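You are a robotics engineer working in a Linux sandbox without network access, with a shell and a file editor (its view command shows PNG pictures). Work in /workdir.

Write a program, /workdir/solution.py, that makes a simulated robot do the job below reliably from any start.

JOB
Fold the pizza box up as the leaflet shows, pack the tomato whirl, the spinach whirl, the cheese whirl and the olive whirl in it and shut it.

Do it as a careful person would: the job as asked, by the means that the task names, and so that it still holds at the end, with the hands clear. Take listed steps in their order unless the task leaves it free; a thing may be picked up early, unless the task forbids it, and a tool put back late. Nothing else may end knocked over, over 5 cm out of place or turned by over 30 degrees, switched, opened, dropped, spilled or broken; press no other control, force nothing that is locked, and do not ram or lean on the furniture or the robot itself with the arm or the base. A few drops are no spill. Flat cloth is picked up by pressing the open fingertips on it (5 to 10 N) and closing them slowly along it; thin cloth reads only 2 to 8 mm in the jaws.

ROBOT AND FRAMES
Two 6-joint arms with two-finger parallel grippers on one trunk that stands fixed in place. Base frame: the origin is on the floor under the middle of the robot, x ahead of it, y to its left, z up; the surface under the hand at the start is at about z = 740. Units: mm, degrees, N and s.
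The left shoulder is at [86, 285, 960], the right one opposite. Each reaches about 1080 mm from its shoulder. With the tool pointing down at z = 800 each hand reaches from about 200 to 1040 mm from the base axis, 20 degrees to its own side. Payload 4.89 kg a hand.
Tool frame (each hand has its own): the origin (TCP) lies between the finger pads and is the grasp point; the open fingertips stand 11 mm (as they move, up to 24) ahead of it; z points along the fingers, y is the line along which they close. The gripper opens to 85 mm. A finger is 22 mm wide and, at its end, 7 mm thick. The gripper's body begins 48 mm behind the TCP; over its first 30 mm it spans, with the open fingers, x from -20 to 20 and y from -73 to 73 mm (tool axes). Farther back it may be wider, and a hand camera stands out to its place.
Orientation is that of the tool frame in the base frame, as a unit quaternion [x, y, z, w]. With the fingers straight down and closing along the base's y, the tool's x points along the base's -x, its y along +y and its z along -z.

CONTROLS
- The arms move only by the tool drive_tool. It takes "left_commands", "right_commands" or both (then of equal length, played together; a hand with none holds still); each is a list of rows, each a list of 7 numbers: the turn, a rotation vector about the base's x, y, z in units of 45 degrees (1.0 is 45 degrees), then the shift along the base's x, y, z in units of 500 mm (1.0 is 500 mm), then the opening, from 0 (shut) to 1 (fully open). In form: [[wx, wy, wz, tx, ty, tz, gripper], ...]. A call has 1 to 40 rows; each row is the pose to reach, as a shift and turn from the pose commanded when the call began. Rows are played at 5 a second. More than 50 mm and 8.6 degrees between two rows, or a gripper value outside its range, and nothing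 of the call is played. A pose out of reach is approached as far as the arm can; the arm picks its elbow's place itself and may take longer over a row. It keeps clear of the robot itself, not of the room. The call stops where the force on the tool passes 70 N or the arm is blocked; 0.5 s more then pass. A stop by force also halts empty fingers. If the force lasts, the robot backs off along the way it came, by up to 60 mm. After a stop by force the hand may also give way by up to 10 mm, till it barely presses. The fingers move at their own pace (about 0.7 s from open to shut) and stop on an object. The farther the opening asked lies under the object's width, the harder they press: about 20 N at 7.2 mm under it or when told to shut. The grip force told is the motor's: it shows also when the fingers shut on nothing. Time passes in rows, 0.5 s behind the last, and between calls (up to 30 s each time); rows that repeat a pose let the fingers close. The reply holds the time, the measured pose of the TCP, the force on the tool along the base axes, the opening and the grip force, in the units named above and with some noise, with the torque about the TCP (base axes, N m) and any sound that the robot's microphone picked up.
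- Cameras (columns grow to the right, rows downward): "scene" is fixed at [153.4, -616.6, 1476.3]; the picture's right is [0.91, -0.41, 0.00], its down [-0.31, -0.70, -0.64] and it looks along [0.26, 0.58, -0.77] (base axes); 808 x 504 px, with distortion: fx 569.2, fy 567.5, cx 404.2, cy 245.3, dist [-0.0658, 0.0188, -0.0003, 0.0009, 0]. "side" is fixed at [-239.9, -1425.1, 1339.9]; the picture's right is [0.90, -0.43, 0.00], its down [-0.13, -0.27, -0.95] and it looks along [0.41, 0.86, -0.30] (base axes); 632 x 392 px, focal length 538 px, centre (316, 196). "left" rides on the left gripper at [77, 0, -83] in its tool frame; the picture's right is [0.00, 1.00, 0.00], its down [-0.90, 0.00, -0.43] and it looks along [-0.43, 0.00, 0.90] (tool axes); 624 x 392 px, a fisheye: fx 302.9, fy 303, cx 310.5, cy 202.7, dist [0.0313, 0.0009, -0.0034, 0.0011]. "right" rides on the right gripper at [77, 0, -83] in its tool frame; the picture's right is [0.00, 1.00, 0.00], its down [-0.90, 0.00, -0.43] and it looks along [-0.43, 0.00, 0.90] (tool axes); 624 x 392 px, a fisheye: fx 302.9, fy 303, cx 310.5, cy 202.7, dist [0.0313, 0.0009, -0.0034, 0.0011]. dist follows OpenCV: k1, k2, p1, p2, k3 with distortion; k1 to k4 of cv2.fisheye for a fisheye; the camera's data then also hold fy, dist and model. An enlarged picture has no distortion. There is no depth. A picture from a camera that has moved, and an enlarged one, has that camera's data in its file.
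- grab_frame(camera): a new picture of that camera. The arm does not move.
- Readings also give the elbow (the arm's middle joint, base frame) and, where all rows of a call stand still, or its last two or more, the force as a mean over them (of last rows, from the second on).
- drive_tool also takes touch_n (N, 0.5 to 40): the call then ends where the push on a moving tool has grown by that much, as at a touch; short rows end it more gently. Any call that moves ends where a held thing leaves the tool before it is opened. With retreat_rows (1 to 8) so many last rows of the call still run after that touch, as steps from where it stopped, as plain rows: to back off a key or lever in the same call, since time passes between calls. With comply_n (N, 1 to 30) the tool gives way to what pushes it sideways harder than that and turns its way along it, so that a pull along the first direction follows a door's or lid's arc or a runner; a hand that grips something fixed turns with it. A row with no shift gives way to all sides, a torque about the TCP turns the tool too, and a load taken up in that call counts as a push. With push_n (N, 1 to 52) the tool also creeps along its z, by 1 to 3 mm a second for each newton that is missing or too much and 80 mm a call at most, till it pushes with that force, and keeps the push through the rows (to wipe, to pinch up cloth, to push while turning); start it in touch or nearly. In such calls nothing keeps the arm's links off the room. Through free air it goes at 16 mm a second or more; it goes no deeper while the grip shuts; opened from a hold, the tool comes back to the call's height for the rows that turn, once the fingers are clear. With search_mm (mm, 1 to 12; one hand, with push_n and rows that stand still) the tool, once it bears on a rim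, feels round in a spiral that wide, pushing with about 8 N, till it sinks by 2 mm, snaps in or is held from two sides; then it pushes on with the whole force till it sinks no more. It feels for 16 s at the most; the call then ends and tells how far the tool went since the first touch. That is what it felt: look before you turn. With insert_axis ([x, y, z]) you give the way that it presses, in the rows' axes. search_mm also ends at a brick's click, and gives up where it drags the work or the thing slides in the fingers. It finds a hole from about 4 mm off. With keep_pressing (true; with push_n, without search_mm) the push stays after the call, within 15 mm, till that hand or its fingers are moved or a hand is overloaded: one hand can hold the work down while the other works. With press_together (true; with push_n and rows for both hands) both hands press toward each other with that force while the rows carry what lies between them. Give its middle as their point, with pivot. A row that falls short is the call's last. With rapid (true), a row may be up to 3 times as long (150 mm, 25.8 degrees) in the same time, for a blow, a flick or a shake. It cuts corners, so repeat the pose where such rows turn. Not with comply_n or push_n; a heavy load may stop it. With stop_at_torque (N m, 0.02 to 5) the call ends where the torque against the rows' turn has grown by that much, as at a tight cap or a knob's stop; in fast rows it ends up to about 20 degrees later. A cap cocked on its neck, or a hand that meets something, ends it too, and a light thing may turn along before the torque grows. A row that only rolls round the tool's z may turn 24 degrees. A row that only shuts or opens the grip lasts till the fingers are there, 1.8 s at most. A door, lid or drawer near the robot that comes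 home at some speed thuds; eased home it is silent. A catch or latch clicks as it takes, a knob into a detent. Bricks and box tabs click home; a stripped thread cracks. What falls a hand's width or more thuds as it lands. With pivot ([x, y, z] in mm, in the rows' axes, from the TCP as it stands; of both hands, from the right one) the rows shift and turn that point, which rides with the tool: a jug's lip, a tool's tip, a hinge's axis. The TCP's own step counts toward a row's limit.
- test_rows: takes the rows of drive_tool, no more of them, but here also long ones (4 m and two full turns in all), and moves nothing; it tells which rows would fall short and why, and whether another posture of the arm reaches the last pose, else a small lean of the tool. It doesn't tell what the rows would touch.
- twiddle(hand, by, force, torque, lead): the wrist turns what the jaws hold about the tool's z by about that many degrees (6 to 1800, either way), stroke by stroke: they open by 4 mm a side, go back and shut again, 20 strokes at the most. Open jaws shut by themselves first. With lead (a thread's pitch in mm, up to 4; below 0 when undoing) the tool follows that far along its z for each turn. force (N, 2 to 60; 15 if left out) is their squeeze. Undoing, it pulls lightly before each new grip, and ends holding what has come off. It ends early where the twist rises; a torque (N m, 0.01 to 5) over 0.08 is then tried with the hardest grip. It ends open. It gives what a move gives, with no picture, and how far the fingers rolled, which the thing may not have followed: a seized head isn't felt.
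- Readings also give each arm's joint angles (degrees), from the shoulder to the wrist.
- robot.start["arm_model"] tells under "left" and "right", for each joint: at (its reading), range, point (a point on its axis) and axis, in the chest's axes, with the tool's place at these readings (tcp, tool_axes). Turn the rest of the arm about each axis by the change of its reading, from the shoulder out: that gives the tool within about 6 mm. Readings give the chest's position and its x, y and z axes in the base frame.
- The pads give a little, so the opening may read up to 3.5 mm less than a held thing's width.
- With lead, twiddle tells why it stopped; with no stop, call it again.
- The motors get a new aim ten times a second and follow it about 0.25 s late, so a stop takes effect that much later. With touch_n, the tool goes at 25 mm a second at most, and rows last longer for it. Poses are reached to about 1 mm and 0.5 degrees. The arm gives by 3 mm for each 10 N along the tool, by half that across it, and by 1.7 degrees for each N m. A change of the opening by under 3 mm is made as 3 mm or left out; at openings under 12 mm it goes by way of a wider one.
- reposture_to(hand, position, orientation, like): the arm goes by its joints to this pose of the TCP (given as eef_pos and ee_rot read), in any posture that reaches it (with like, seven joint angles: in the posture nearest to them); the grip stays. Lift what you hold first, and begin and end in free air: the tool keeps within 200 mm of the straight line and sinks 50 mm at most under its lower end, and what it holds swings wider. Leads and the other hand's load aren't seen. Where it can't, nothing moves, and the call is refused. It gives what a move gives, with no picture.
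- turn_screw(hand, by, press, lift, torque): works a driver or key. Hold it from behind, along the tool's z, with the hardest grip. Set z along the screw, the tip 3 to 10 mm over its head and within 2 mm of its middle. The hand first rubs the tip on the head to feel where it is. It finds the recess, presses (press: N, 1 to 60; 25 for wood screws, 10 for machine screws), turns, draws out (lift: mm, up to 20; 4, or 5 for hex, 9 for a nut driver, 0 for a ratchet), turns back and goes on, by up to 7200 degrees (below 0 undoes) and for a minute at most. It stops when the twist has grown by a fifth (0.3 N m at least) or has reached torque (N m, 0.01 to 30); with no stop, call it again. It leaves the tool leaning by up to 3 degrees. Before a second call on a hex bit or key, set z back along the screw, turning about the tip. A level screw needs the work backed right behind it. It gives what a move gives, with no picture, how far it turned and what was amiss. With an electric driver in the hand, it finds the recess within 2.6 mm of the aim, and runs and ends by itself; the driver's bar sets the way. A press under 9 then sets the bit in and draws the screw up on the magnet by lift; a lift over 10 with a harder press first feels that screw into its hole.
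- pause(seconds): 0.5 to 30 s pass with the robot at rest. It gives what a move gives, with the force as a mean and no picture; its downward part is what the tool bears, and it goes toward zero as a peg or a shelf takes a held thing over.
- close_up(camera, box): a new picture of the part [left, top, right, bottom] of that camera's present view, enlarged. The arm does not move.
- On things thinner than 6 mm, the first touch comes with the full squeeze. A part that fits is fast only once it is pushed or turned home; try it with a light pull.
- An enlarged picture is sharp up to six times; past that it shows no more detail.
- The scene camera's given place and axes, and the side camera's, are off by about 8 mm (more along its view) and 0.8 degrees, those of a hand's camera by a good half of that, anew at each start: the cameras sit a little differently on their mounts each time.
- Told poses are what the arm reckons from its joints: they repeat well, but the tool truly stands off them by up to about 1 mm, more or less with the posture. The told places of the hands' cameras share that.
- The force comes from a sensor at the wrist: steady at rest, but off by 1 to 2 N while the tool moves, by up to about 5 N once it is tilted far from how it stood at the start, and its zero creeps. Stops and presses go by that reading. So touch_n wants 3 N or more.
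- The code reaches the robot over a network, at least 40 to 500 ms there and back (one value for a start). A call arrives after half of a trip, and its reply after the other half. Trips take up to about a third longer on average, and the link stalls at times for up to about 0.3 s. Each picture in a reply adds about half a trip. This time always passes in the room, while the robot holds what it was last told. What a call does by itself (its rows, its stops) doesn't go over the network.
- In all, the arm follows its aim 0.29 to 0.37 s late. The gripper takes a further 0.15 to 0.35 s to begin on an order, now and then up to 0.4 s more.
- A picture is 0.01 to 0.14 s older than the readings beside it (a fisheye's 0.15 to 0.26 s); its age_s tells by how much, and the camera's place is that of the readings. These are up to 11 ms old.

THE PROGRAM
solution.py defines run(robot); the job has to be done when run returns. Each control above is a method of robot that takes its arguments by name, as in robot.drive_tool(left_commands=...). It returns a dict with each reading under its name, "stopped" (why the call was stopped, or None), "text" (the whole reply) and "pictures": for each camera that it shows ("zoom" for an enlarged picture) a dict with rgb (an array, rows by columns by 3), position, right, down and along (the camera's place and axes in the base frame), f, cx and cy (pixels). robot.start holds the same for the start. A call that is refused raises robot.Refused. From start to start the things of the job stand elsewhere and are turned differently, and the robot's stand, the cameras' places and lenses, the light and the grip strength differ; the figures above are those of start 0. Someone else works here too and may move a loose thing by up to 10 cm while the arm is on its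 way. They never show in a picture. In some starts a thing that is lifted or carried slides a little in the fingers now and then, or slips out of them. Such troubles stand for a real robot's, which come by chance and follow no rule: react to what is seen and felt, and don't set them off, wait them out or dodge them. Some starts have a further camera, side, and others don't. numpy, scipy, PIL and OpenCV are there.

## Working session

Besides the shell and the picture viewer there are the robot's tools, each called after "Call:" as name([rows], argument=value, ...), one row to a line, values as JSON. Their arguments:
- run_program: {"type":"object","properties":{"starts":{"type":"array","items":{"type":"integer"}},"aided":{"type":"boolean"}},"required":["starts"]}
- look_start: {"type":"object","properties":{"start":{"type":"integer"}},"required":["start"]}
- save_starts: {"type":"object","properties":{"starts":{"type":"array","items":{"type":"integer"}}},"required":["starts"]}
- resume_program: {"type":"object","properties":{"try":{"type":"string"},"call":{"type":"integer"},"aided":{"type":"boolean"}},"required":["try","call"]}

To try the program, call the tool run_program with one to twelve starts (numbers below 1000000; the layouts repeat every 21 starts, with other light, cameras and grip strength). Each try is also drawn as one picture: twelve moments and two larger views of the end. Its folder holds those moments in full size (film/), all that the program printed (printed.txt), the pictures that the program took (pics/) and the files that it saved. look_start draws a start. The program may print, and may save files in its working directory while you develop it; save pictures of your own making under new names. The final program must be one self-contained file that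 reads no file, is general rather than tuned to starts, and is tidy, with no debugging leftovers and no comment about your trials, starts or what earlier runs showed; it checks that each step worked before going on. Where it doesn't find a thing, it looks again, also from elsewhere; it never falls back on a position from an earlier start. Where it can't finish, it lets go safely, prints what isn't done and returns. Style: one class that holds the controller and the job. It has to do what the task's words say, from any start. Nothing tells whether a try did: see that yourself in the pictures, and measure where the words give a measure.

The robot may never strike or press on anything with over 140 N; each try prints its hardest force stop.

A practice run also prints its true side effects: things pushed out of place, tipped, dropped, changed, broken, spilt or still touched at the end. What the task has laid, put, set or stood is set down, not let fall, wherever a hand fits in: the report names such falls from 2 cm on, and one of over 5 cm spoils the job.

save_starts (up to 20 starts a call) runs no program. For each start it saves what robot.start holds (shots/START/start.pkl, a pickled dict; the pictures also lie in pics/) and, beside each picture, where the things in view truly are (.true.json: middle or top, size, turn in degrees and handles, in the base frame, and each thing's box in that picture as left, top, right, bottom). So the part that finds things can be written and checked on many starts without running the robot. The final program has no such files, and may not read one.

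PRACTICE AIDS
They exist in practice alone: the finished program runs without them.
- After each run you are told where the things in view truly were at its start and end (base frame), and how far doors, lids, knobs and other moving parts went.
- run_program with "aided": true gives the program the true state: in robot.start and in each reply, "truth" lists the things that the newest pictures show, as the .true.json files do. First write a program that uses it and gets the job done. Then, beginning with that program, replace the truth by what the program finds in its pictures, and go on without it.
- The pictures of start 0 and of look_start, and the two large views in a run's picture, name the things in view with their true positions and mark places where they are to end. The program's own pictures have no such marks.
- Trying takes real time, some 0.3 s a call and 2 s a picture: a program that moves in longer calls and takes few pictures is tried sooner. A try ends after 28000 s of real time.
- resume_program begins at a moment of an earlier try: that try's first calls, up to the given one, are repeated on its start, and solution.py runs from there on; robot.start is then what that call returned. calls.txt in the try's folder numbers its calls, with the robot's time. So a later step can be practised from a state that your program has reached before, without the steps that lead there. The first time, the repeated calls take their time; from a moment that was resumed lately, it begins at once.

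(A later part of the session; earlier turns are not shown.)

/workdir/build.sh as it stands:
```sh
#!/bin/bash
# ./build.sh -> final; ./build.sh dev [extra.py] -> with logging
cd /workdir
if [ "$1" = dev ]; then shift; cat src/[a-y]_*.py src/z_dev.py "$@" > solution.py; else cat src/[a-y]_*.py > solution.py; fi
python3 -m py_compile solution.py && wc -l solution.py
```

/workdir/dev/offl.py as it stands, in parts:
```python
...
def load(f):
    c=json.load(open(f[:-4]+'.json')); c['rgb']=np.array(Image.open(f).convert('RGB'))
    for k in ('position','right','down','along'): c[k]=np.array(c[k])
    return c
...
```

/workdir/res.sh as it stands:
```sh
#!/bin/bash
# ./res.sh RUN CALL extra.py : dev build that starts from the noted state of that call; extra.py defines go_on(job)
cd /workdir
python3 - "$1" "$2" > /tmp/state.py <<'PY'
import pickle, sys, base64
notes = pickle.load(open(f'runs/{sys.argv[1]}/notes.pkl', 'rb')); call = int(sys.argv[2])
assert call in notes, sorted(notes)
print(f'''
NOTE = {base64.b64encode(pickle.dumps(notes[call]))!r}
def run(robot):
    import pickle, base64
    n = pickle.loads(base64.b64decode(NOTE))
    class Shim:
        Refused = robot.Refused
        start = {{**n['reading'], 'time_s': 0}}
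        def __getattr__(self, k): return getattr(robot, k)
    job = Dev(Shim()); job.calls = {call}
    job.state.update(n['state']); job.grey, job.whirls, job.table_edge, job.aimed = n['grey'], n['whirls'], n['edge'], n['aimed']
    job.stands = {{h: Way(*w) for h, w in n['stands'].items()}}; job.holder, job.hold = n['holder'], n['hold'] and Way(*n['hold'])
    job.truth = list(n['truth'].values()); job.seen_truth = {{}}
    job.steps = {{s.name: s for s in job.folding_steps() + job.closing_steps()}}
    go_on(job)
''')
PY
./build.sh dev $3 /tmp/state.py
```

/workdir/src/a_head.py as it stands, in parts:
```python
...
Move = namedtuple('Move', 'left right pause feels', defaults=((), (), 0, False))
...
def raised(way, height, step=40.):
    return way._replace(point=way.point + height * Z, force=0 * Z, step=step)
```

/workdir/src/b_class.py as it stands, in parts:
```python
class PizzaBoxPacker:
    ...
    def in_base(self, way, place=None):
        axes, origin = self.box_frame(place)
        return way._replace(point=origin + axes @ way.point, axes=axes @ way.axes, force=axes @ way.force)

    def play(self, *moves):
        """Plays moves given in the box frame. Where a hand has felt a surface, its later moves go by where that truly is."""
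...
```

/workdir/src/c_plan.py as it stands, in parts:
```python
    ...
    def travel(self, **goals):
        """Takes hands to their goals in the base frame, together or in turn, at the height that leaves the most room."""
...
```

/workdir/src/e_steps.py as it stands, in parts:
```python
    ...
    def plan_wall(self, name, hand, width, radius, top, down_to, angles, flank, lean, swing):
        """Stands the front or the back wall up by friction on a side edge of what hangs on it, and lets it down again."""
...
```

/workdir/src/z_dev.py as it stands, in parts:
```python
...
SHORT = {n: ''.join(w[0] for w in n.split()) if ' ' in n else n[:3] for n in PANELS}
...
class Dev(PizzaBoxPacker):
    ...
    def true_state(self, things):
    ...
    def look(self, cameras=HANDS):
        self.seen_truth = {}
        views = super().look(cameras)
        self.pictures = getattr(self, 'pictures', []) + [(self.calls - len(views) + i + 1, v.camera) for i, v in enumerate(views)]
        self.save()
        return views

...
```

```bash
cd /workdir && python3 - <<'E'
import json,glob
f=sorted(glob.glob('shots/5/*.true.json')+glob.glob('shots/5/pics/*.true.json'))
print(f)
d=json.load(open(f[0]))
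for t in (d if isinstance(d,list) else d['things'])[:30]:
    print({k:v for k,v in t.items() if k not in ('box',)})
E
grep -h -i "side=1[3-9]" runs/01*/printed.txt | cut -c1-200 | head -30
```

```text
['shots/5/pics/000_left.true.json', 'shots/5/pics/000_right.true.json', 'shots/5/pics/000_scene.true.json', 'shots/5/pics/000_side.true.json']
{'name': 'pizza box', 'centre': [621.0, -59.0, 741.0], 'size': [163.0, 173.0, 3.0], 'yaw': 176.0, 'tilt': 0, 'foot_top_z': [740.0, 743.0]}
{'name': 'tomato whirl', 'centre': [577.0, 349.0, 761.0], 'size': [54.0, 54.0, 23.0], 'yaw': 125.0, 'tilt': 0, 'foot_top_z': [750.0, 773.0]}
{'name': 'pizza box inside', 'top': [621.0, -61.0, 743.0], 'size': [136.0, 136.0], 'yaw': 176.0}
{'name': 'spinach whirl', 'centre': [626.0, 279.0, 761.0], 'size': [54.0, 54.0, 23.0], 'yaw': -165.0, 'tilt': 0, 'foot_top_z': [750.0, 773.0]}
{'name': 'cheese whirl', 'centre': [651.0, 401.0, 761.0], 'size': [54.0, 54.0, 23.0], 'yaw': -95.0, 'tilt': 0, 'foot_top_z': [750.0, 773.0]}
{'name': 'olive whirl', 'centre': [700.0, 330.0, 761.0], 'size': [54.0, 54.0, 23.0], 'yaw': -25.0, 'tilt': 0, 'foot_top_z': [750.0, 773.0]}
{'name': 'cooling board', 'centre': [638.0, 340.0, 745.0], 'size': [160.0, 170.0, 10.0], 'yaw': 125.0, 'tilt': 0, 'foot_top_z': [740.0, 750.0]}
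{'name': 'pizza box right side', 'centre': [516.0, -52.0, 741.0], 'moves': 'turns', 'axis': [0.07, 1.0, 0.0], 'pivot': [540.0, -54.0, 741.0], 'now': 0.0, 'shut_open': [90.0, 0.0]}
{'name': 'pizza box right back ear', 'centre': [509.0, -162.0, 741.0], 'handles': [[512.0, -183.0, 741.0]], 'moves': 'turns', 'axis': [-1.0, 0.07, 0.0], 'pivot': [510.0, -135.0, 741.0], 'now': 0.0, 'shut_open': [90.0, 0.0]}
{'name': 'pizza box back wall', 'centre': [614.0, -170.0, 741.0], 'moves': 'turns', 'axis': [-1.0, 0.07, 0.0], 'pivot': [616.0, -146.0, 741.0], 'now': -0.0, 'shut_open': [90.0, 0.0]}
{'name': 'pizza box right front ear', 'centre': [524.0, 60.0, 741.0], 'handles': [[530.0, 82.0, 741.0]], 'moves': 'turns', 'axis': [1.0, -0.07, 0.0], 'pivot': [521.0, 31.0, 741.0], 'now': -0.0, 'shut_open': [90.0, 0.0]}
{'name': 'pizza box front wall', 'centre': [629.0, 51.0, 741.0], 'moves': 'turns', 'axis': [1.0, -0.07, 0.0], 'pivot': [627.0, 27.0, 741.0], 'now': -0.0, 'shut_open': [90.0, 0.0]}
{'name': 'pizza box wall top', 'centre': [631.0, 78.0, 741.0], 'moves': 'turns', 'axis': [1.0, -0.07, 0.0], 'pivot': [631.0, 75.0, 741.0], 'now': -0.0, 'shut_open': [90.0, 0.0]}
{'name': 'pizza box left side', 'centre': [727.0, -67.0, 741.0], 'moves': 'turns', 'axis': [-0.07, -1.0, 0.0], 'pivot': [703.0, -65.0, 741.0], 'now': 0.0, 'shut_open': [90.0, 0.0]}
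{'name': 'pizza box inner wall', 'centre': [633.0, 105.0, 741.0], 'handles': [[634.0, 121.0, 741.0]], 'moves': 'turns', 'axis': [1.0, -0.07, 0.0], 'pivot': [631.0, 82.0, 741.0], 'now': 0.0, 'shut_open': [90.0, 0.0]}
{'name': 'pizza box left back ear', 'centre': [719.0, -177.0, 741.0], 'handles': [[708.0, -196.0, 741.0]], 'moves': 'turns', 'axis': [-1.0, 0.07, 0.0], 'pivot': [722.0, -150.0, 741.0], 'now': 0.0, 'shut_open': [90.0, 0.0]}
arc 20 l [124.9  19.7  14.9] [18.6 -0.3  0.7] Lside=19 Rside=54 box [0. 0.] 0.0 t35
arc 20 r [-125.3  -19.9   15.2] [-15.7   0.3  -0.3] Rside=19 box [0.2 0. ] 0.0 t11
arc 20 l [125.3  20.7  15.7] [20.1 -0.6  1.3] Lside=19 Rside=55 box [-0.2 -0. ] 0.2 t35
over 150 r [-55.1 -34.9  24.5] [-10.6  -1.1   7.7] Rside=142 box [ 2.  -0.2] 0.7 t22
over 165 r [-51.4 -34.9  19.7] [-17.7  -2.7  22.2] Rside=150 box [ 2.  -0.2] 0.7 t32
over 175 r [-48.4 -34.8  13.4] [-12.5  -1.6  23.2] Rside=161 box [ 2.  -0.2] 0.7 t40
over 136 r [-60.2 -34.9  28.7] [-4.2 -0.1  1.1] Rside=134 box [ 2.  -0.2] 0.7 t15
held 30 r [-59.7 -34.9  28.7] [-3.3 -0.   1.2] Rside=134 box [ 2.  -0.2] 0.7 t46
over 136 r [-58.6 -35.1  29.7] [-3.5  0.2  0.2] Rside=134 box [ 1.8 -0.2] 0.9 t54
held 30 r [-58.2 -35.1  29.6] [-3.2  0.8  0.8] Rfrontear=-1 Rside=134 box [ 1.8 -0.2] 0.9 t85
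over 133 r [-61.3 -34.7  30.5] [-3.7 -0.1  0.8] Rside=131 box [ 2.  -0.1] 0.7 t15
held 3 r [-60.9 -34.7  30.4] [-3.5 -0.3  0.6] Rside=131 box [ 2.  -0.1] 0.7 t18
over 133 r [-60.  -35.3  30.9] [-3.5 -0.2  0. ] Rside=132 box [ 2.  -0.1] 0.7 t26
held 5 r [-59.8 -35.3  30.9] [-2.9  0.   0.8] Rside=132 box [ 2.  -0.1] 0.7 t32
over 133 r [-60.3 -34.7  30.4] [-2.9 -0.5  0.4] Rside=132 box [ 2.  -0.1] 0.7 t39
held 10 r [-60.  -34.8  30.5] [-2.9 -0.5  0.7] Rside=132 box [ 2.  -0.1] 0.7 t50
over 133 r [-59.8 -35.1  30.8] [-3.3 -0.   0.4] Rside=132 box [ 2.  -0.1] 0.7 t57
held 30 r [-59.8 -35.1  31. ] [-2.   0.1  1.8] Rside=132 box [ 2.  -0.1] 0.7 t87
over l [53.5  8.1 32.9] [ 2.3 -0.3  2.6] Lside=133 box [ 0.  -0.2] 0.0 t16
over r [-53.5  -8.1  32.7] [-2.  -0.5  3.7] Lside=77 Rside=132 box [0.2 0.2] 0.2 t40
over l [52.   8.2 31.5] [ 4.2 -1.7  2.9] Lbackear=-2 Lfrontear=-2 Lside=136 box [0. 0.] 0.0 t16
over r [-51.6  -8.3  31.3] [-2.8 -1.2  5.1] Lbackear=-1 Lfrontear=-1 Lside=80 Rbackear=-2 Rfrontear=-2 Rside=135 box [0.2 0. ] 0.0 t42
```

```bash
cd /workdir && grep -l "over 150 r" runs/01*/printed.txt; cat $(grep -l "over 150 r" runs/01*/printed.txt | head -1) | cut -c1-200 | tail -22; grep -n "def side" -A22 dev/g1.py | cut -c1-220
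```

```text
runs/014_start1/printed.txt
arc r [-106.7  -35.4   39.6] [-9.9 -0.4  6.6] Rside=57 box [ 0.8 -0.3] 0.3 t10
up r [-89.8 -34.4  29. ] [-4.   0.8 -1.9] Rside=88 box [ 2.  -0.2] 0.7 t13
over 130 r [-64.1 -34.8  31.6] [-4.7  0.3  0.5] Rside=128 box [ 2.  -0.2] 0.7 t15
free r [-127.4  -34.6   24.8] [ 0.5  0.5 -0.4] Rside=65 box [ 2.  -0.2] 0.7 t18
over 150 r [-55.1 -34.9  24.5] [-10.6  -1.1   7.7] Rside=142 box [ 2.  -0.2] 0.7 t22
free r [-127.3  -34.5   25.2] [-0.1  0.1 -0.4] Rside=74 box [ 1.8 -0.2] 0.9 t26
over 165 r [-51.4 -34.9  19.7] [-17.7  -2.7  22.2] Rside=150 box [ 2.  -0.2] 0.7 t32
free r [-125.9  -34.8   25. ] [ 0.3 -0.1  0.1] Rside=82 box [ 2.  -0.2] 0.7 t35
over 175 r [-48.4 -34.8  13.4] [-12.5  -1.6  23.2] Rside=161 box [ 2.  -0.2] 0.7 t40
free r [-126.   -35.5   24.8] [-0.   0.5 -0.8] Rside=89 box [ 2.  -0.2] 0.7 t44
later r [-126.3  -34.8   99.8] [-0.9  0.1 -0.4] Rside=89 box [0.8 0.1] 1.0 t58
12:    def side(s, h, sg, N=20, top=137):
13-        o = OTHER[h]; y = 8 * END[h]; R = s.upright(h); at = (0, 5.5 * np.sign(R[0, 1] * -sg), TIP)
14-        def Q(r, z, f=None, step=40): return s.P((sg * (81.5 + r), y, z), R, at, 0, None if f is None else (sg * f[0], 0, f[1]), step)
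15-        def A(a, r, n, m): return Q(r * cd(a) + 1.5 * sd(a), 1.5 + r * sd(a) - 1.5 * cd(a), (n * cd(a) + m * sd(a), n * sd(a) - m * cd(a)))
16-        def H(f): return s.holder(o, push=(-sg * f, 0, 42))
17-        s.go(**{h: [Q(56, 110), Q(56, 8), Q(56, 0, (0, 3), 5)]})
18-        arc = list(range(5, 81, 5))
19-        s.go(**{h: [Q(48.3, 0, (0, 3), 5), Q(48.3, 0, (N, 2), 4)] + [A(a, 48.3, N - a / 16, 5.2 * min(1, a / 22)) for a in arc],
20-                o: [H(0), H(N * .8)] + [H(.8 * (N - a / 16) * cd(a) + 4 * sd(a)) for a in arc]}); s.log('arc')
21-        s.go(**{h: [A(a, 42, 0, 4) for a in np.linspace(88, top, 7)]}); s.log('over', h=h)
22-        s.wait(6)
23-        s.go(**{h: [A(a, 42, 0, 0) for a in np.linspace(top, 75, 6)] + [Q(25, 45), Q(25, 110)], o: [H(0)]}); s.log('free', h=h)
24-    def ear(s, h, sx, top=138, side=80):
25-        sy = END[h]; R = s.upright(h)
26-        u, m, y = V(sx * cd(side), 0, sd(side)), V(-sx * sd(side), 0, cd(side)), V(0, sy, 0)
27-        def Q(a, up=0):
28-            e, n = y * cd(a) + m * sd(a), y * sd(a) - m * cd(a)
29-            return s.P(V(sx * 81.5, sy * 83.2, 1.5) + np.interp(a, (60, 100), (18, 2)) * u + 38 * e + n * (1.5 + (HULL @ R.T @ -n).max()) + V(0, 0, up), R, grip=0)
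30-        s.go(**{h: [Q(-15, 80), Q(-15)] + [Q(a) for a in np.linspace(0, top, 11)]}); s.log('ear', h=h)
31-        s.wait(4)
32-        s.go(**{h: [Q(a) for a in np.linspace(top, 62, 6)] + [Q(62, 80)]}); s.log('free', h=h)
33-    def edge_lift(s, h, sx, x, r, N, F, top, short):
34-        """Lifts an end of the blank by friction on its side edge."""
```

```bash
cd /workdir && sed -n 42,50p runs/046_start5/calls.txt | cut -c1-200; grep -h "side=" runs/016_start5/printed.txt | cut -c1-170 | head -12; grep -h "fs=13\|ns=13\|fs=7[0-9] \|ns=7[0-9] " runs/046_start{0,7,15}/printed.txt runs/041*/printed.txt| grep -v fit | cut -c1-150; cat runs/015_start5/printed.txt | cut -c1-150 | tail -12
```

```text
42 102.7 s grab_frame
43 106.1 s drive_tool
44 108.4 s drive_tool
45 110.5 s drive_tool
46 116.2 s drive_tool
47 122.8 s pause
48 125.5 s drive_tool
49 128.2 s drive_tool
50 128.5 s grab_frame
arc l [90.5  8.4 46.9] [ 6.5  0.4 12.4] r [ -1.  -55.2   5.8] [-7.7  2.7 49.8] Lside=79 box [ 0.  -0.2] 0.0 t14
over l [53.5  8.1 32.9] [ 2.3 -0.3  2.6] Lside=133 box [ 0.  -0.2] 0.0 t16
free l [106.6   8.5 109.5] [ 0.2 -1.  -0.1] Lside=77 box [ 0.  -0.2] 0.0 t23
arc l [-0.2 55.8  6. ] [ 4.  -2.3 50.2] r [-90.8  -8.4  46.5] [-6.9 -1.8 11.4] Lside=77 Rside=78 box [0.2 0.2] 0.2 t37
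over r [-53.5  -8.1  32.7] [-2.  -0.5  3.7] Lside=77 Rside=132 box [0.2 0.2] 0.2 t40
free r [-107.1   -7.9  109.6] [ 0.5  0.2 -0.4] Lside=77 Rside=76 box [0.2 0.2] 0.2 t47
ear r [-53.7 -58.7  27. ] [ 0.7 -1.  -0.1] Lside=77 Rbackear=144 Rside=73 box [0. 0.] 0.0 t51
free r [ -55.4 -110.   106.1] [ 0.3 -0.3 -0.2] Lside=77 Rbackear=83 Rside=72 box [0.2 0. ] -0.0 t58
ear r [ 53.4 -58.1  26.9] [-0.2 -1.   0.1] Lbackear=144 Lside=74 Rbackear=83 Rside=72 box [0.2 0. ] -0.0 t63
free r [  55.3 -110.4  107. ] [-0.5 -0.  -0.1] Lbackear=83 Lside=72 Rbackear=83 Rside=72 box [0.4 0. ] 0.2 t70
ear l [53.8 59.3 27.1] [-0.5  0.5 -0.4] Lfrontear=144 Lside=74 Rside=72 box [0.2 0.2] 0.2 t81
free l [ 55.2 110.4 105.8] [-0.   0.2 -0.3] Lfrontear=83 Lside=73 Rside=72 box [0.2 0. ] -0.0 t88
  #51 l [ 0.  -0.7 -0.2] [ 5.3 -0.6  2.7] fs=137 ffe=-5 fbe=-5 [-0.8  1.  -0.4]
  #52 l [-0.1 -0.2 -0.7] [0.3 0.2 0.2] fs=74 ffe=-1 fbe=-1 [-0.8  1.  -0.4]
  #66 r [ 0.4 -0.   0.3] [-4.9 -1.3  2.6] ns=137 nfe=-5 nbe=-5 [-0.8  0.4 -0.3]
  #67 r [ 0.  -0.3 -0.4] [-0.2 -0.9 -0.1] ns=77 nfe=-1 nbe=-1 [-0.8  0.4 -0.3]
  #73 r [ 0.2 -0.1  0.3] [-0.5 -1.2  0.4] fs=77 fbe=153 [-0.6  0.3 -0. ]
  #94 l [-0.1 -0.2 -0.5] [ 1.  -0.7 -0.3] fs=78 ffe=81 [-1.   0.4 -0.2]
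  #101 l [-0.2 -0.2 -1.1] [ 0.3 -0.1 -0.6] ns=78 nfe=81 [-0.8  0.2 -0.1]
  #157 l [0.1 1.6 3.9] [ 0.5  8.9 13.1] fw=96 wt=32 iw=48 fs=77 ffe=120 ns=77 nfe=126 [-1.1 -0.2 -0.1]
  #42 r [ 0.9 -0.4 -0.4] [ 4.  -0.1  3.4] fs=137 ffe=-5 fbe=-5 [-0.8 -0.3  0.1]
  #43 r [ 0.2 -0.3 -0.7] [-0.3  0.4 -0.3] fs=75 ffe=-1 fbe=-1 [-0.8 -0.3  0.1]
  #51 r [ 0.4 -0.5  0.2] [-4.4  0.8  5.8] ns=138 nfe=-8 nbe=-8 [-1.4 -0.5 -0.7]
  #52 r [ 0.1 -0.8 -0.8] [-0.4  0.4 -0.5] ns=76 nfe=-1 nbe=-1 [-1.4 -0.5 -0.7]
  #58 r [ 0.2 -0.1 -0.5] [-1.3 -0.3  0.1] fs=79 fbe=152 [-0.6 -0.5 -0.2]
  #65 r [ 0.5 -0.5 -0.4] [-0.2  0.1 -0.1] ns=79 nbe=153 [-0.6 -0.3 -0.1]
  #79 l [-0.7 -0.8 -0.1] [ 0.   0.  -0.1] fs=79 ffe=81 [-0.6 -0.7 -0.2]
  #86 l [-0.3 -1.  -0.5] [-0.  -0.5  0.2] ns=78 nfe=82 [-0.4 -0.6  0.2]
  #38 r [ 0.3 -0.1 -0.9] [3.9 0.1 3.1] fs=137 ffe=-5 fbe=-5 [0.2 0.4 0.3]
  #39 r [-0.6 -0.5 -0.9] [ 0.2 -0.1 -0.7] fs=76 ffe=-1 fbe=-1 [0.2 0.4 0.3]
  #47 r [0.4 0.7 0.4] [-4.4 -1.3  4. ] ns=137 nfe=-6 nbe=-6 [-0.5  0.8 -0.3]
  #48 r [ 0.4  0.7 -0.3] [ 0.2 -0.8 -0.3] ns=76 nfe=-1 nbe=-1 [-0.5  0.8 -0.3]
  #75 l [-0.3 -0.5 -0.1] [ 0.9  0.7 -0.2] fs=79 ffe=80 [-0.5  0.6  0.2]
  #82 l [-0.6 -0.2  0.1] [ 0.2  0.7 -0.3] ns=77 nfe=81 [-0.7  0.6  0.1]
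  #47 r [-0.2 -0.7 -0.8] [2.9 0.3 1.8] fs=134 [-0.2  0.7  0.1]
  #48 r [ 0.6 -0.5  0.3] [ 0.2  0.3 -1. ] fs=79 [-0.2  0.3  0.3]
  #56 r [ 1.6 -0.6  0.5] [-1.8 -0.4  4.2] ns=135 [-0.5  0.5 -0. ]
  #57 r [ 0.6 -0.7 -0.3] [-0.1 -0.5  0.1] ns=79 [-0.5  0.5 -0. ]
  #71 r [0.6 0.  0.3] [-0.1 -0.3 -0.1] ns=75 nbe=85 [-0.3  0.3  0.3]
  #84 l [-0.  -0.2 -0.2] [-0.1  0.6  0.2] fs=78 ffe=80 [-0.6  1.   0. ]
  #91 l [-0.1  0.2 -0.2] [ 0.4  0.3 -0.7] ns=77 nfe=81 [-0.8  1.1  0. ]
  #120 l [ 0.5 -0.1  0. ] [ 0.3  0.3 -0.1] r [-0.1  0.4  0. ] [ 0.   0.6 -0.2] fw=52 wt=40 iw=60 fs=79 ffe=80 ns=80 nfe=81 [-3.2  0.2 -1.2]
  #138 l [ -3.3   0.4 -22.4] [0.6 1.5 2.2] r [ 0.3  0.5 -0.7] [-0.   0.3 -0.8] fw=4 iw=83 fs=79 ffe=75 [-4.9 46.1 -5.6]
  #158 l [ 0.3  0.1 -0.4] [ 0.5  0.6 -0.1] r [ 0.1  0.6 -0.6] [-0.1  0.2 -0.6] fw=16 fs=79 [-14.   -1.5   3.9]
  #38 l [-0.8 -0.3  0.1] [ 3.5 -1.7  3.5] fs=136 ffe=-3 fbe=-3 [ 0.2  1.5 -0.2]
  #39 l [-0.3  0.6 -1. ] [-0.5 -0.8 -0.4] fs=79 [ 0.2  1.3 -0.2]
  #53 r [0.4 0.3 0.5] [-2.3 -0.5  4.1] ns=135 [ 0.3  0.4 -0.3]
  #54 r [ 0.3 -0.1  0.1] [ 0.  -1.  -0.2] ns=79 [ 0.3  0.4 -0.3]
  #60 r [0.1 0.3 0.5] [-0.2 -1.6  0.3] fs=77 fbe=146 [-0.1  0.3 -0.1]
  #68 r [-0.6 -0.2 -0.3] [-0.7 -0.8 -0.2] ns=72 nbe=85 [ 0.3  0.8 -0.4]
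  #80 l [-0.3 -0.5  0.7] [-0.5  0.1 -0.2] fs=79 ffe=139 [ 0.1  0.8 -0.3]
  #87 l [-0.1 -0.6  0.5] [-0.5  0.5  0.3] ns=78 nfe=139 [-0.   0.4 -0.4]
  #42 r [ 0.3 -0.5 -0.8] [2.8 0.6 3.4] fs=136 ffe=-2 fbe=-2 [-0.6 -0.4 -0. ]
  #43 r [ 0.2 -0.5 -0.5] [-1.1  0.5  0. ] fs=78 [-0.8 -0.4 -0.1]
  #49 r [ 0.2 -0.8 -5. ] [-5.4  1.3  1.9] ns=79 [-1.  -0.4 -0.4]
  #51 r [ 1.2 -0.6 -0.2] [-2.3 -0.3  3.8] ns=135 [-1.  -0.4 -0.4]
  #52 r [ 0.  -0.9 -0.8] [-0.2  0.3 -0.6] ns=79 [-1.  -0.4 -0.4]
  #59 r [ 0.7 -0.6 -0.5] [-0.7  0.6 -0.7] fs=77 fbe=84 [-0.9 -0.4 -0.3]
  #66 r [ 0.5 -0.7 -0.7] [-0.3 -0.3 -0.8] ns=79 nbe=88 [-1.  -0.3 -0.1]
  #79 l [-0.7  0.1 -0.2] [ 0.1 -0.9 -0.3] fs=78 ffe=81 [-0.5 -1.  -0.2]
  #86 l [-0.4  0.1 -0.6] [-0.2 -0.2 -0.2] ns=76 nfe=82 [-0.5 -0.5 -0.3]
over 133 r [-61.3 -34.7  30.5] [-3.7 -0.1  0.8] Rside=131 box [ 2.  -0.1] 0.7 t15
held 3 r [-60.9 -34.7  30.4] [-3.5 -0.3  0.6] Rside=131 box [ 2.  -0.1] 0.7 t18
free r [-126.6  -35.1   25.2] [ 0.2 -0.1  0.3] Rside=75 box [ 2.  -0.1] 0.7 t22
over 133 r [-60.  -35.3  30.9] [-3.5 -0.2  0. ] Rside=132 box [ 2.  -0.1] 0.7 t26
held 5 r [-59.8 -35.3  30.9] [-2.9  0.   0.8] Rside=132 box [ 2.  -0.1] 0.7 t32
free r [-126.   -34.8   25. ] [0.6 0.1 0. ] Rside=78 box [ 2.  -0.1] 0.7 t35
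over 133 r [-60.3 -34.7  30.4] [-2.9 -0.5  0.4] Rside=132 box [ 2.  -0.1] 0.7 t39
held 10 r [-60.  -34.8  30.5] [-2.9 -0.5  0.7] Rside=132 box [ 2.  -0.1] 0.7 t50
free r [-126.3  -35.3   25.1] [ 0.2 -0.2 -0.1] Rside=78 box [ 2.  -0.1] 0.7 t53
over 133 r [-59.8 -35.1  30.8] [-3.3 -0.   0.4] Rside=132 box [ 2.  -0.1] 0.7 t57
held 30 r [-59.8 -35.1  31. ] [-2.   0.1  1.8] Rside=132 box [ 2.  -0.1] 0.7 t87
free r [-126.2  -34.5   25.5] [ 0.1 -0.6 -0.1] Rside=79 box [ 2.  -0.1] 0.7 t90
```

```bash
cd /workdir && cat > dev/k5.py <<'E'
def go_on(job):
    def show():
        t = job.true_state(job.truth); print('      ', {SHORT[k]: v for k, v in t.items() if k in ('back wall', 'lid', 'near wing', 'flap')})
    for radius, depth in ((120, 0), (120, 5)):
        plan = job.plan_wall('back wall', 'right', 116.7, radius, 96, 6, job.state, 'near', 0, 0)
        low = lambda m: m._replace(right=[w._replace(point=w.point - depth * Z) for w in m.right], pause=0)
        job.travel(right=job.in_base(plan.moves[0].right[0]))
        old = job.go
        def go(move):
            old(move); show()
        job.go = go
        up = low(plan.moves[2]).right
        last = up[9]
        job.play(low(plan.moves[0])._replace(feels=False), low(plan.moves[1]), *(Move(right=[w]) for w in up[:10]),
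                 Move(right=[w._replace(force=w.force * X) for w in up[:10][::-1]] + [up[0]._replace(point=up[0].point - 12 * X, force=0 * Z), raised(up[0]._replace(point=up[0].point - 12 * X), 80)]))
        job.go = old
        job.look()
E
./res.sh 046_start5 139 dev/k5.py
```

```text
1149 solution.py
```

Call:
resume_program(try="046_start5", call=139, aided=true)

```text
start 5: the program ran to its end; ended at 375 s after 32 calls; force stops 0; side effects: pizza box is still touched; picture: runs/047_start5/film.png
truly, at the start (base frame, mm): pizza box middle [621.0, -59.0, 741.0], turned 176.0 degrees; tomato whirl middle [577.0, 349.0, 761.0], turned 125.0 degrees; pizza box inside top [621.0, -61.0, 743.0], turned 176.0 degrees; spinach whirl middle [626.0, 279.0, 761.0], turned -165.0 degrees; cheese whirl middle [651.0, 401.0, 761.0], turned -95.0 degrees; olive whirl middle [700.0, 330.0, 761.0], turned -25.0 degrees; cooling board middle [638.0, 340.0, 745.0], turned 125.0 degrees; pizza box right side middle [516.0, -52.0, 741.0], turned to 0.0 degrees (shut 90.0, open 0.0); pizza box right back ear middle [509.0, -162.0, 741.0], turned to 0.0 degrees (shut 90.0, open 0.0); pizza box back wall middle [614.0, -170.0, 741.0], turned to -0.0 degrees (shut 90.0, open 0.0); pizza box right front ear middle [524.0, 60.0, 741.0], turned to -0.0 degrees (shut 90.0, open 0.0); pizza box front wall middle [629.0, 51.0, 741.0], turned to -0.0 degrees (shut 90.0, open 0.0); pizza box wall top middle [631.0, 78.0, 741.0], turned to -0.0 degrees (shut 90.0, open 0.0); pizza box left side middle [727.0, -67.0, 741.0], turned to 0.0 degrees (shut 90.0, open 0.0); pizza box inner wall middle [633.0, 105.0, 741.0], turned to 0.0 degrees (shut 90.0, open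 0.0); pizza box left back ear middle [719.0, -177.0, 741.0], turned to 0.0 degrees (shut 90.0, open 0.0)
truly, at the end (base frame, mm): pizza box middle [505.0, -5.0, 741.0], turned 179.0 degrees; tomato whirl middle [577.0, 349.0, 761.0], turned 125.0 degrees; pizza box inside top [505.0, -7.0, 743.0], turned 179.0 degrees; spinach whirl middle [626.0, 279.0, 761.0], turned -165.0 degrees; cheese whirl middle [651.0, 401.0, 761.0], turned -95.0 degrees; olive whirl middle [700.0, 330.0, 761.0], turned -25.0 degrees; pizza box right back ear middle [448.0, -87.0, 766.0], turned to 89.5 degrees (shut 90.0, open 0.0); pizza box left back ear middle [558.0, -89.0, 766.0], turned to 90.0 degrees (shut 90.0, open 0.0); pizza box back wall middle [502.0, -116.0, 742.0], turned to 0.5 degrees (shut 90.0, open 0.0); pizza box right side middle [423.0, -3.0, 766.0], turned to 89.1 degrees (shut 90.0, open 0.0); pizza box left side middle [587.0, -7.0, 766.0], turned to 89.1 degrees (shut 90.0, open 0.0); pizza box right lid wing middle [404.0, -222.0, 742.0], turned to 0.9 degrees (shut 90.0, open 0.0); pizza box inner wall middle [507.0, 75.0, 766.0], turned to 90.5 degrees (shut 90.0, open 0.0); pizza box wall top middle [507.0, 79.0, 790.0], turned to 88.7 degrees (shut 90.0, open 0.0); pizza box front wall middle [507.0, 82.0, 766.0], turned to 89.4 degrees (shut 90.0, open 0.0); pizza box right front ear middle [454.0, 80.0, 766.0], turned to 89.6 degrees (shut 90.0, open 0.0)
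truly, parts that move: pizza box right side turns from 90 (shut) to 0 (open) degrees: 0 at the start, 0 to 137.5 on the way, 89.1 at the end; pizza box right back ear turns from 90 (shut) to 0 (open) degrees: 0 at the start, -6.2 to 153.1 on the way, 89.5 at the end; pizza box back wall turns from 90 (shut) to 0 (open) degrees: -0 at the start, -0.5 to 13.2 on the way, 0.5 at the end; pizza box right front ear turns from 90 (shut) to 0 (open) degrees: -0 at the start, -6.2 to 138.6 on the way, 89.6 at the end; pizza box front wall turns from 90 (shut) to 0 (open) degrees: -0 at the start, -0.1 to 91.7 on the way, 89.4 at the end; pizza box wall top turns from 90 (shut) to 0 (open) degrees: -0 at the start, -0 to 88.8 on the way, 88.7 at the end; pizza box left side turns from 90 (shut) to 0 (open) degrees: 0 at the start, 0 to 137.1 on the way, 89.1 at the end; pizza box inner wall turns from 90 (shut) to 0 (open) degrees: 0 at the start, 0 to 112 on the way, 90.5 at the end
  #141 r [-0.4  0.7 -1.6] [-0.3 -0.5 -0.1]  [ 0.1 -0.2 -0.4]
       {'bw': 0.3, 'nw': 0.2}
  #142 r [ 1.   0.2 -0. ] [-8.  -2.1  0.4]  [ 0.1 -0.2 -0.4]
       {'bw': 0.3, 'lid': -0.2, 'nw': -0.0}
  #143 r [ 0.5 -0.   0.1] [-9.  -0.1 -1.6] bw=4 [ 0.3 -0.2 -0.6]
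       {'bw': 3.7, 'lid': -0.1, 'nw': 1.6}
  #144 r [ 0.9 -0.   0.1] [-8.3 -1.9 -1.8] bw=6 lid=2 [-0.3 -0.4 -0.7]
       {'bw': 6.1, 'lid': 2.3, 'nw': 2.6}
  #145 r [1.3 0.1 0.2] [-7.9 -0.9 -2. ] bw=9 [-0.3 -0.4 -0.7]
       {'bw': 8.6, 'lid': 4.3, 'nw': 3.5}
  #146 r [ 1.7 -0.1  0.2] [-6.4 -0.5 -2. ] bw=12 [-0.3 -0.4 -0.7]
       {'bw': 11.5, 'lid': 6.1, 'nw': 3.7}
  #147 r [ 2. -0.  0.] [-6.9 -1.5 -1.6] lid=8 [-0.3 -0.4 -0.7]
       {'bw': 13.2, 'lid': 8.2, 'nw': 4.4}
  #148 r [4.4 0.9 1.5] [ 0.  -0.8 -0.6] bw=0 nfe=90 nw=1 [-0.3 -0.2 -0.7]
       {'bw': 0.4, 'nw': 0.9}
  #149 r [3.9 0.5 1.4] [-0.2 -0.5 -0.2]  [-0.3 -0.2 -0.7]
       {'bw': 0.4, 'nw': 0.9}
  #150 r [4.7 0.8 1.8] [-0.5 -0.6 -0.9]  [-0.3 -0.2 -0.7]
       {'bw': 0.4, 'nw': 0.9}
  #151 r [4.3 0.6 1.6] [-0.2 -0.6 -0.7]  [-0.3 -0.2 -0.7]
       {'bw': 0.4, 'nw': 0.9}
  #152 r [4.3 1.5 1.9] [-0.6 -0.7 -0.7]  [-0.3 -0.2 -0.7]
       {'bw': 0.4, 'nw': 0.9}
  #153 r [ 0.1  0.4 -0.1] [-1.1 -0.5 -0.7]  [-0.3 -0.2 -0.7]
       {'bw': 0.4, 'nw': 0.9}
  #157 r [-0.2  0.5 -1.1] [-0.4 -0.7 -0.5]  [-0.3 -0.2 -0.7]
       {'bw': 0.4, 'nw': 0.9}
  #158 r [-0.7  0.4 -0.1] [-13.1   0.6  -0.5]  [-0.3 -0.2 -0.7]
       {'bw': 0.4, 'nw': 0.9}
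  #159 r [4.6 0.8 1.1] [-0.7 -0.6 -1.1]  [-0.3 -0.2 -0.7]
       {'bw': 0.5, 'lid': -0.5, 'nw': 0.9}
  #160 r [4.2 0.9 1.4] [-0.9 -0.5 -0.5] nfe=90 [-0.3 -0.2 -0.7]
       {'bw': 0.5, 'nw': 0.9}
  #161 r [4.1 0.5 1.5] [-0.6 -0.4 -0.6]  [-0.1 -0.2 -0.7]
       {'bw': 0.5, 'nw': 0.9}
  #162 r [4.1 0.2 1.8] [-0.1 -0.6 -0.8]  [-0.1 -0.2 -0.7]
       {'bw': 0.5, 'nw': 0.9}
  #163 r [4.6 0.5 1.7] [-0.5 -0.4 -1. ]  [ 0.1 -0.2 -0.7]
       {'bw': 0.5, 'nw': 0.9}
  #164 r [4.6 1.1 2. ] [-0.3 -0.6 -0.6]  [ 0.1 -0.2 -0.7]
       {'bw': 0.5, 'nw': 0.9}
  #165 r [4.2 0.7 1.9] [-0.4 -0.2 -0.6]  [ 0.1 -0.2 -0.7]
       {'bw': 0.5, 'nw': 0.9}
  #166 r [4.3 1.  2.3] [-0.8 -0.8 -1.1]  [ 0.1 -0.2 -0.7]
       {'bw': 0.5, 'nw': 0.9}
  #167 r [4.1 0.8 1.9] [-1.  -0.5 -1. ]  [ 0.1 -0.2 -0.7]
       {'bw': 0.5, 'nw': 0.9}
  #168 r [3.6 0.9 2.3] [-0.4 -0.4 -1.1]  [ 0.1 -0.2 -0.7]
       {'bw': 0.5, 'nw': 0.9}
  #169 r [0.7 0.6 0.1] [-0.5 -0.1 -0.7]  [ 0.1 -0.2 -0.7]
       {'bw': 0.5, 'nw': 0.9}
```

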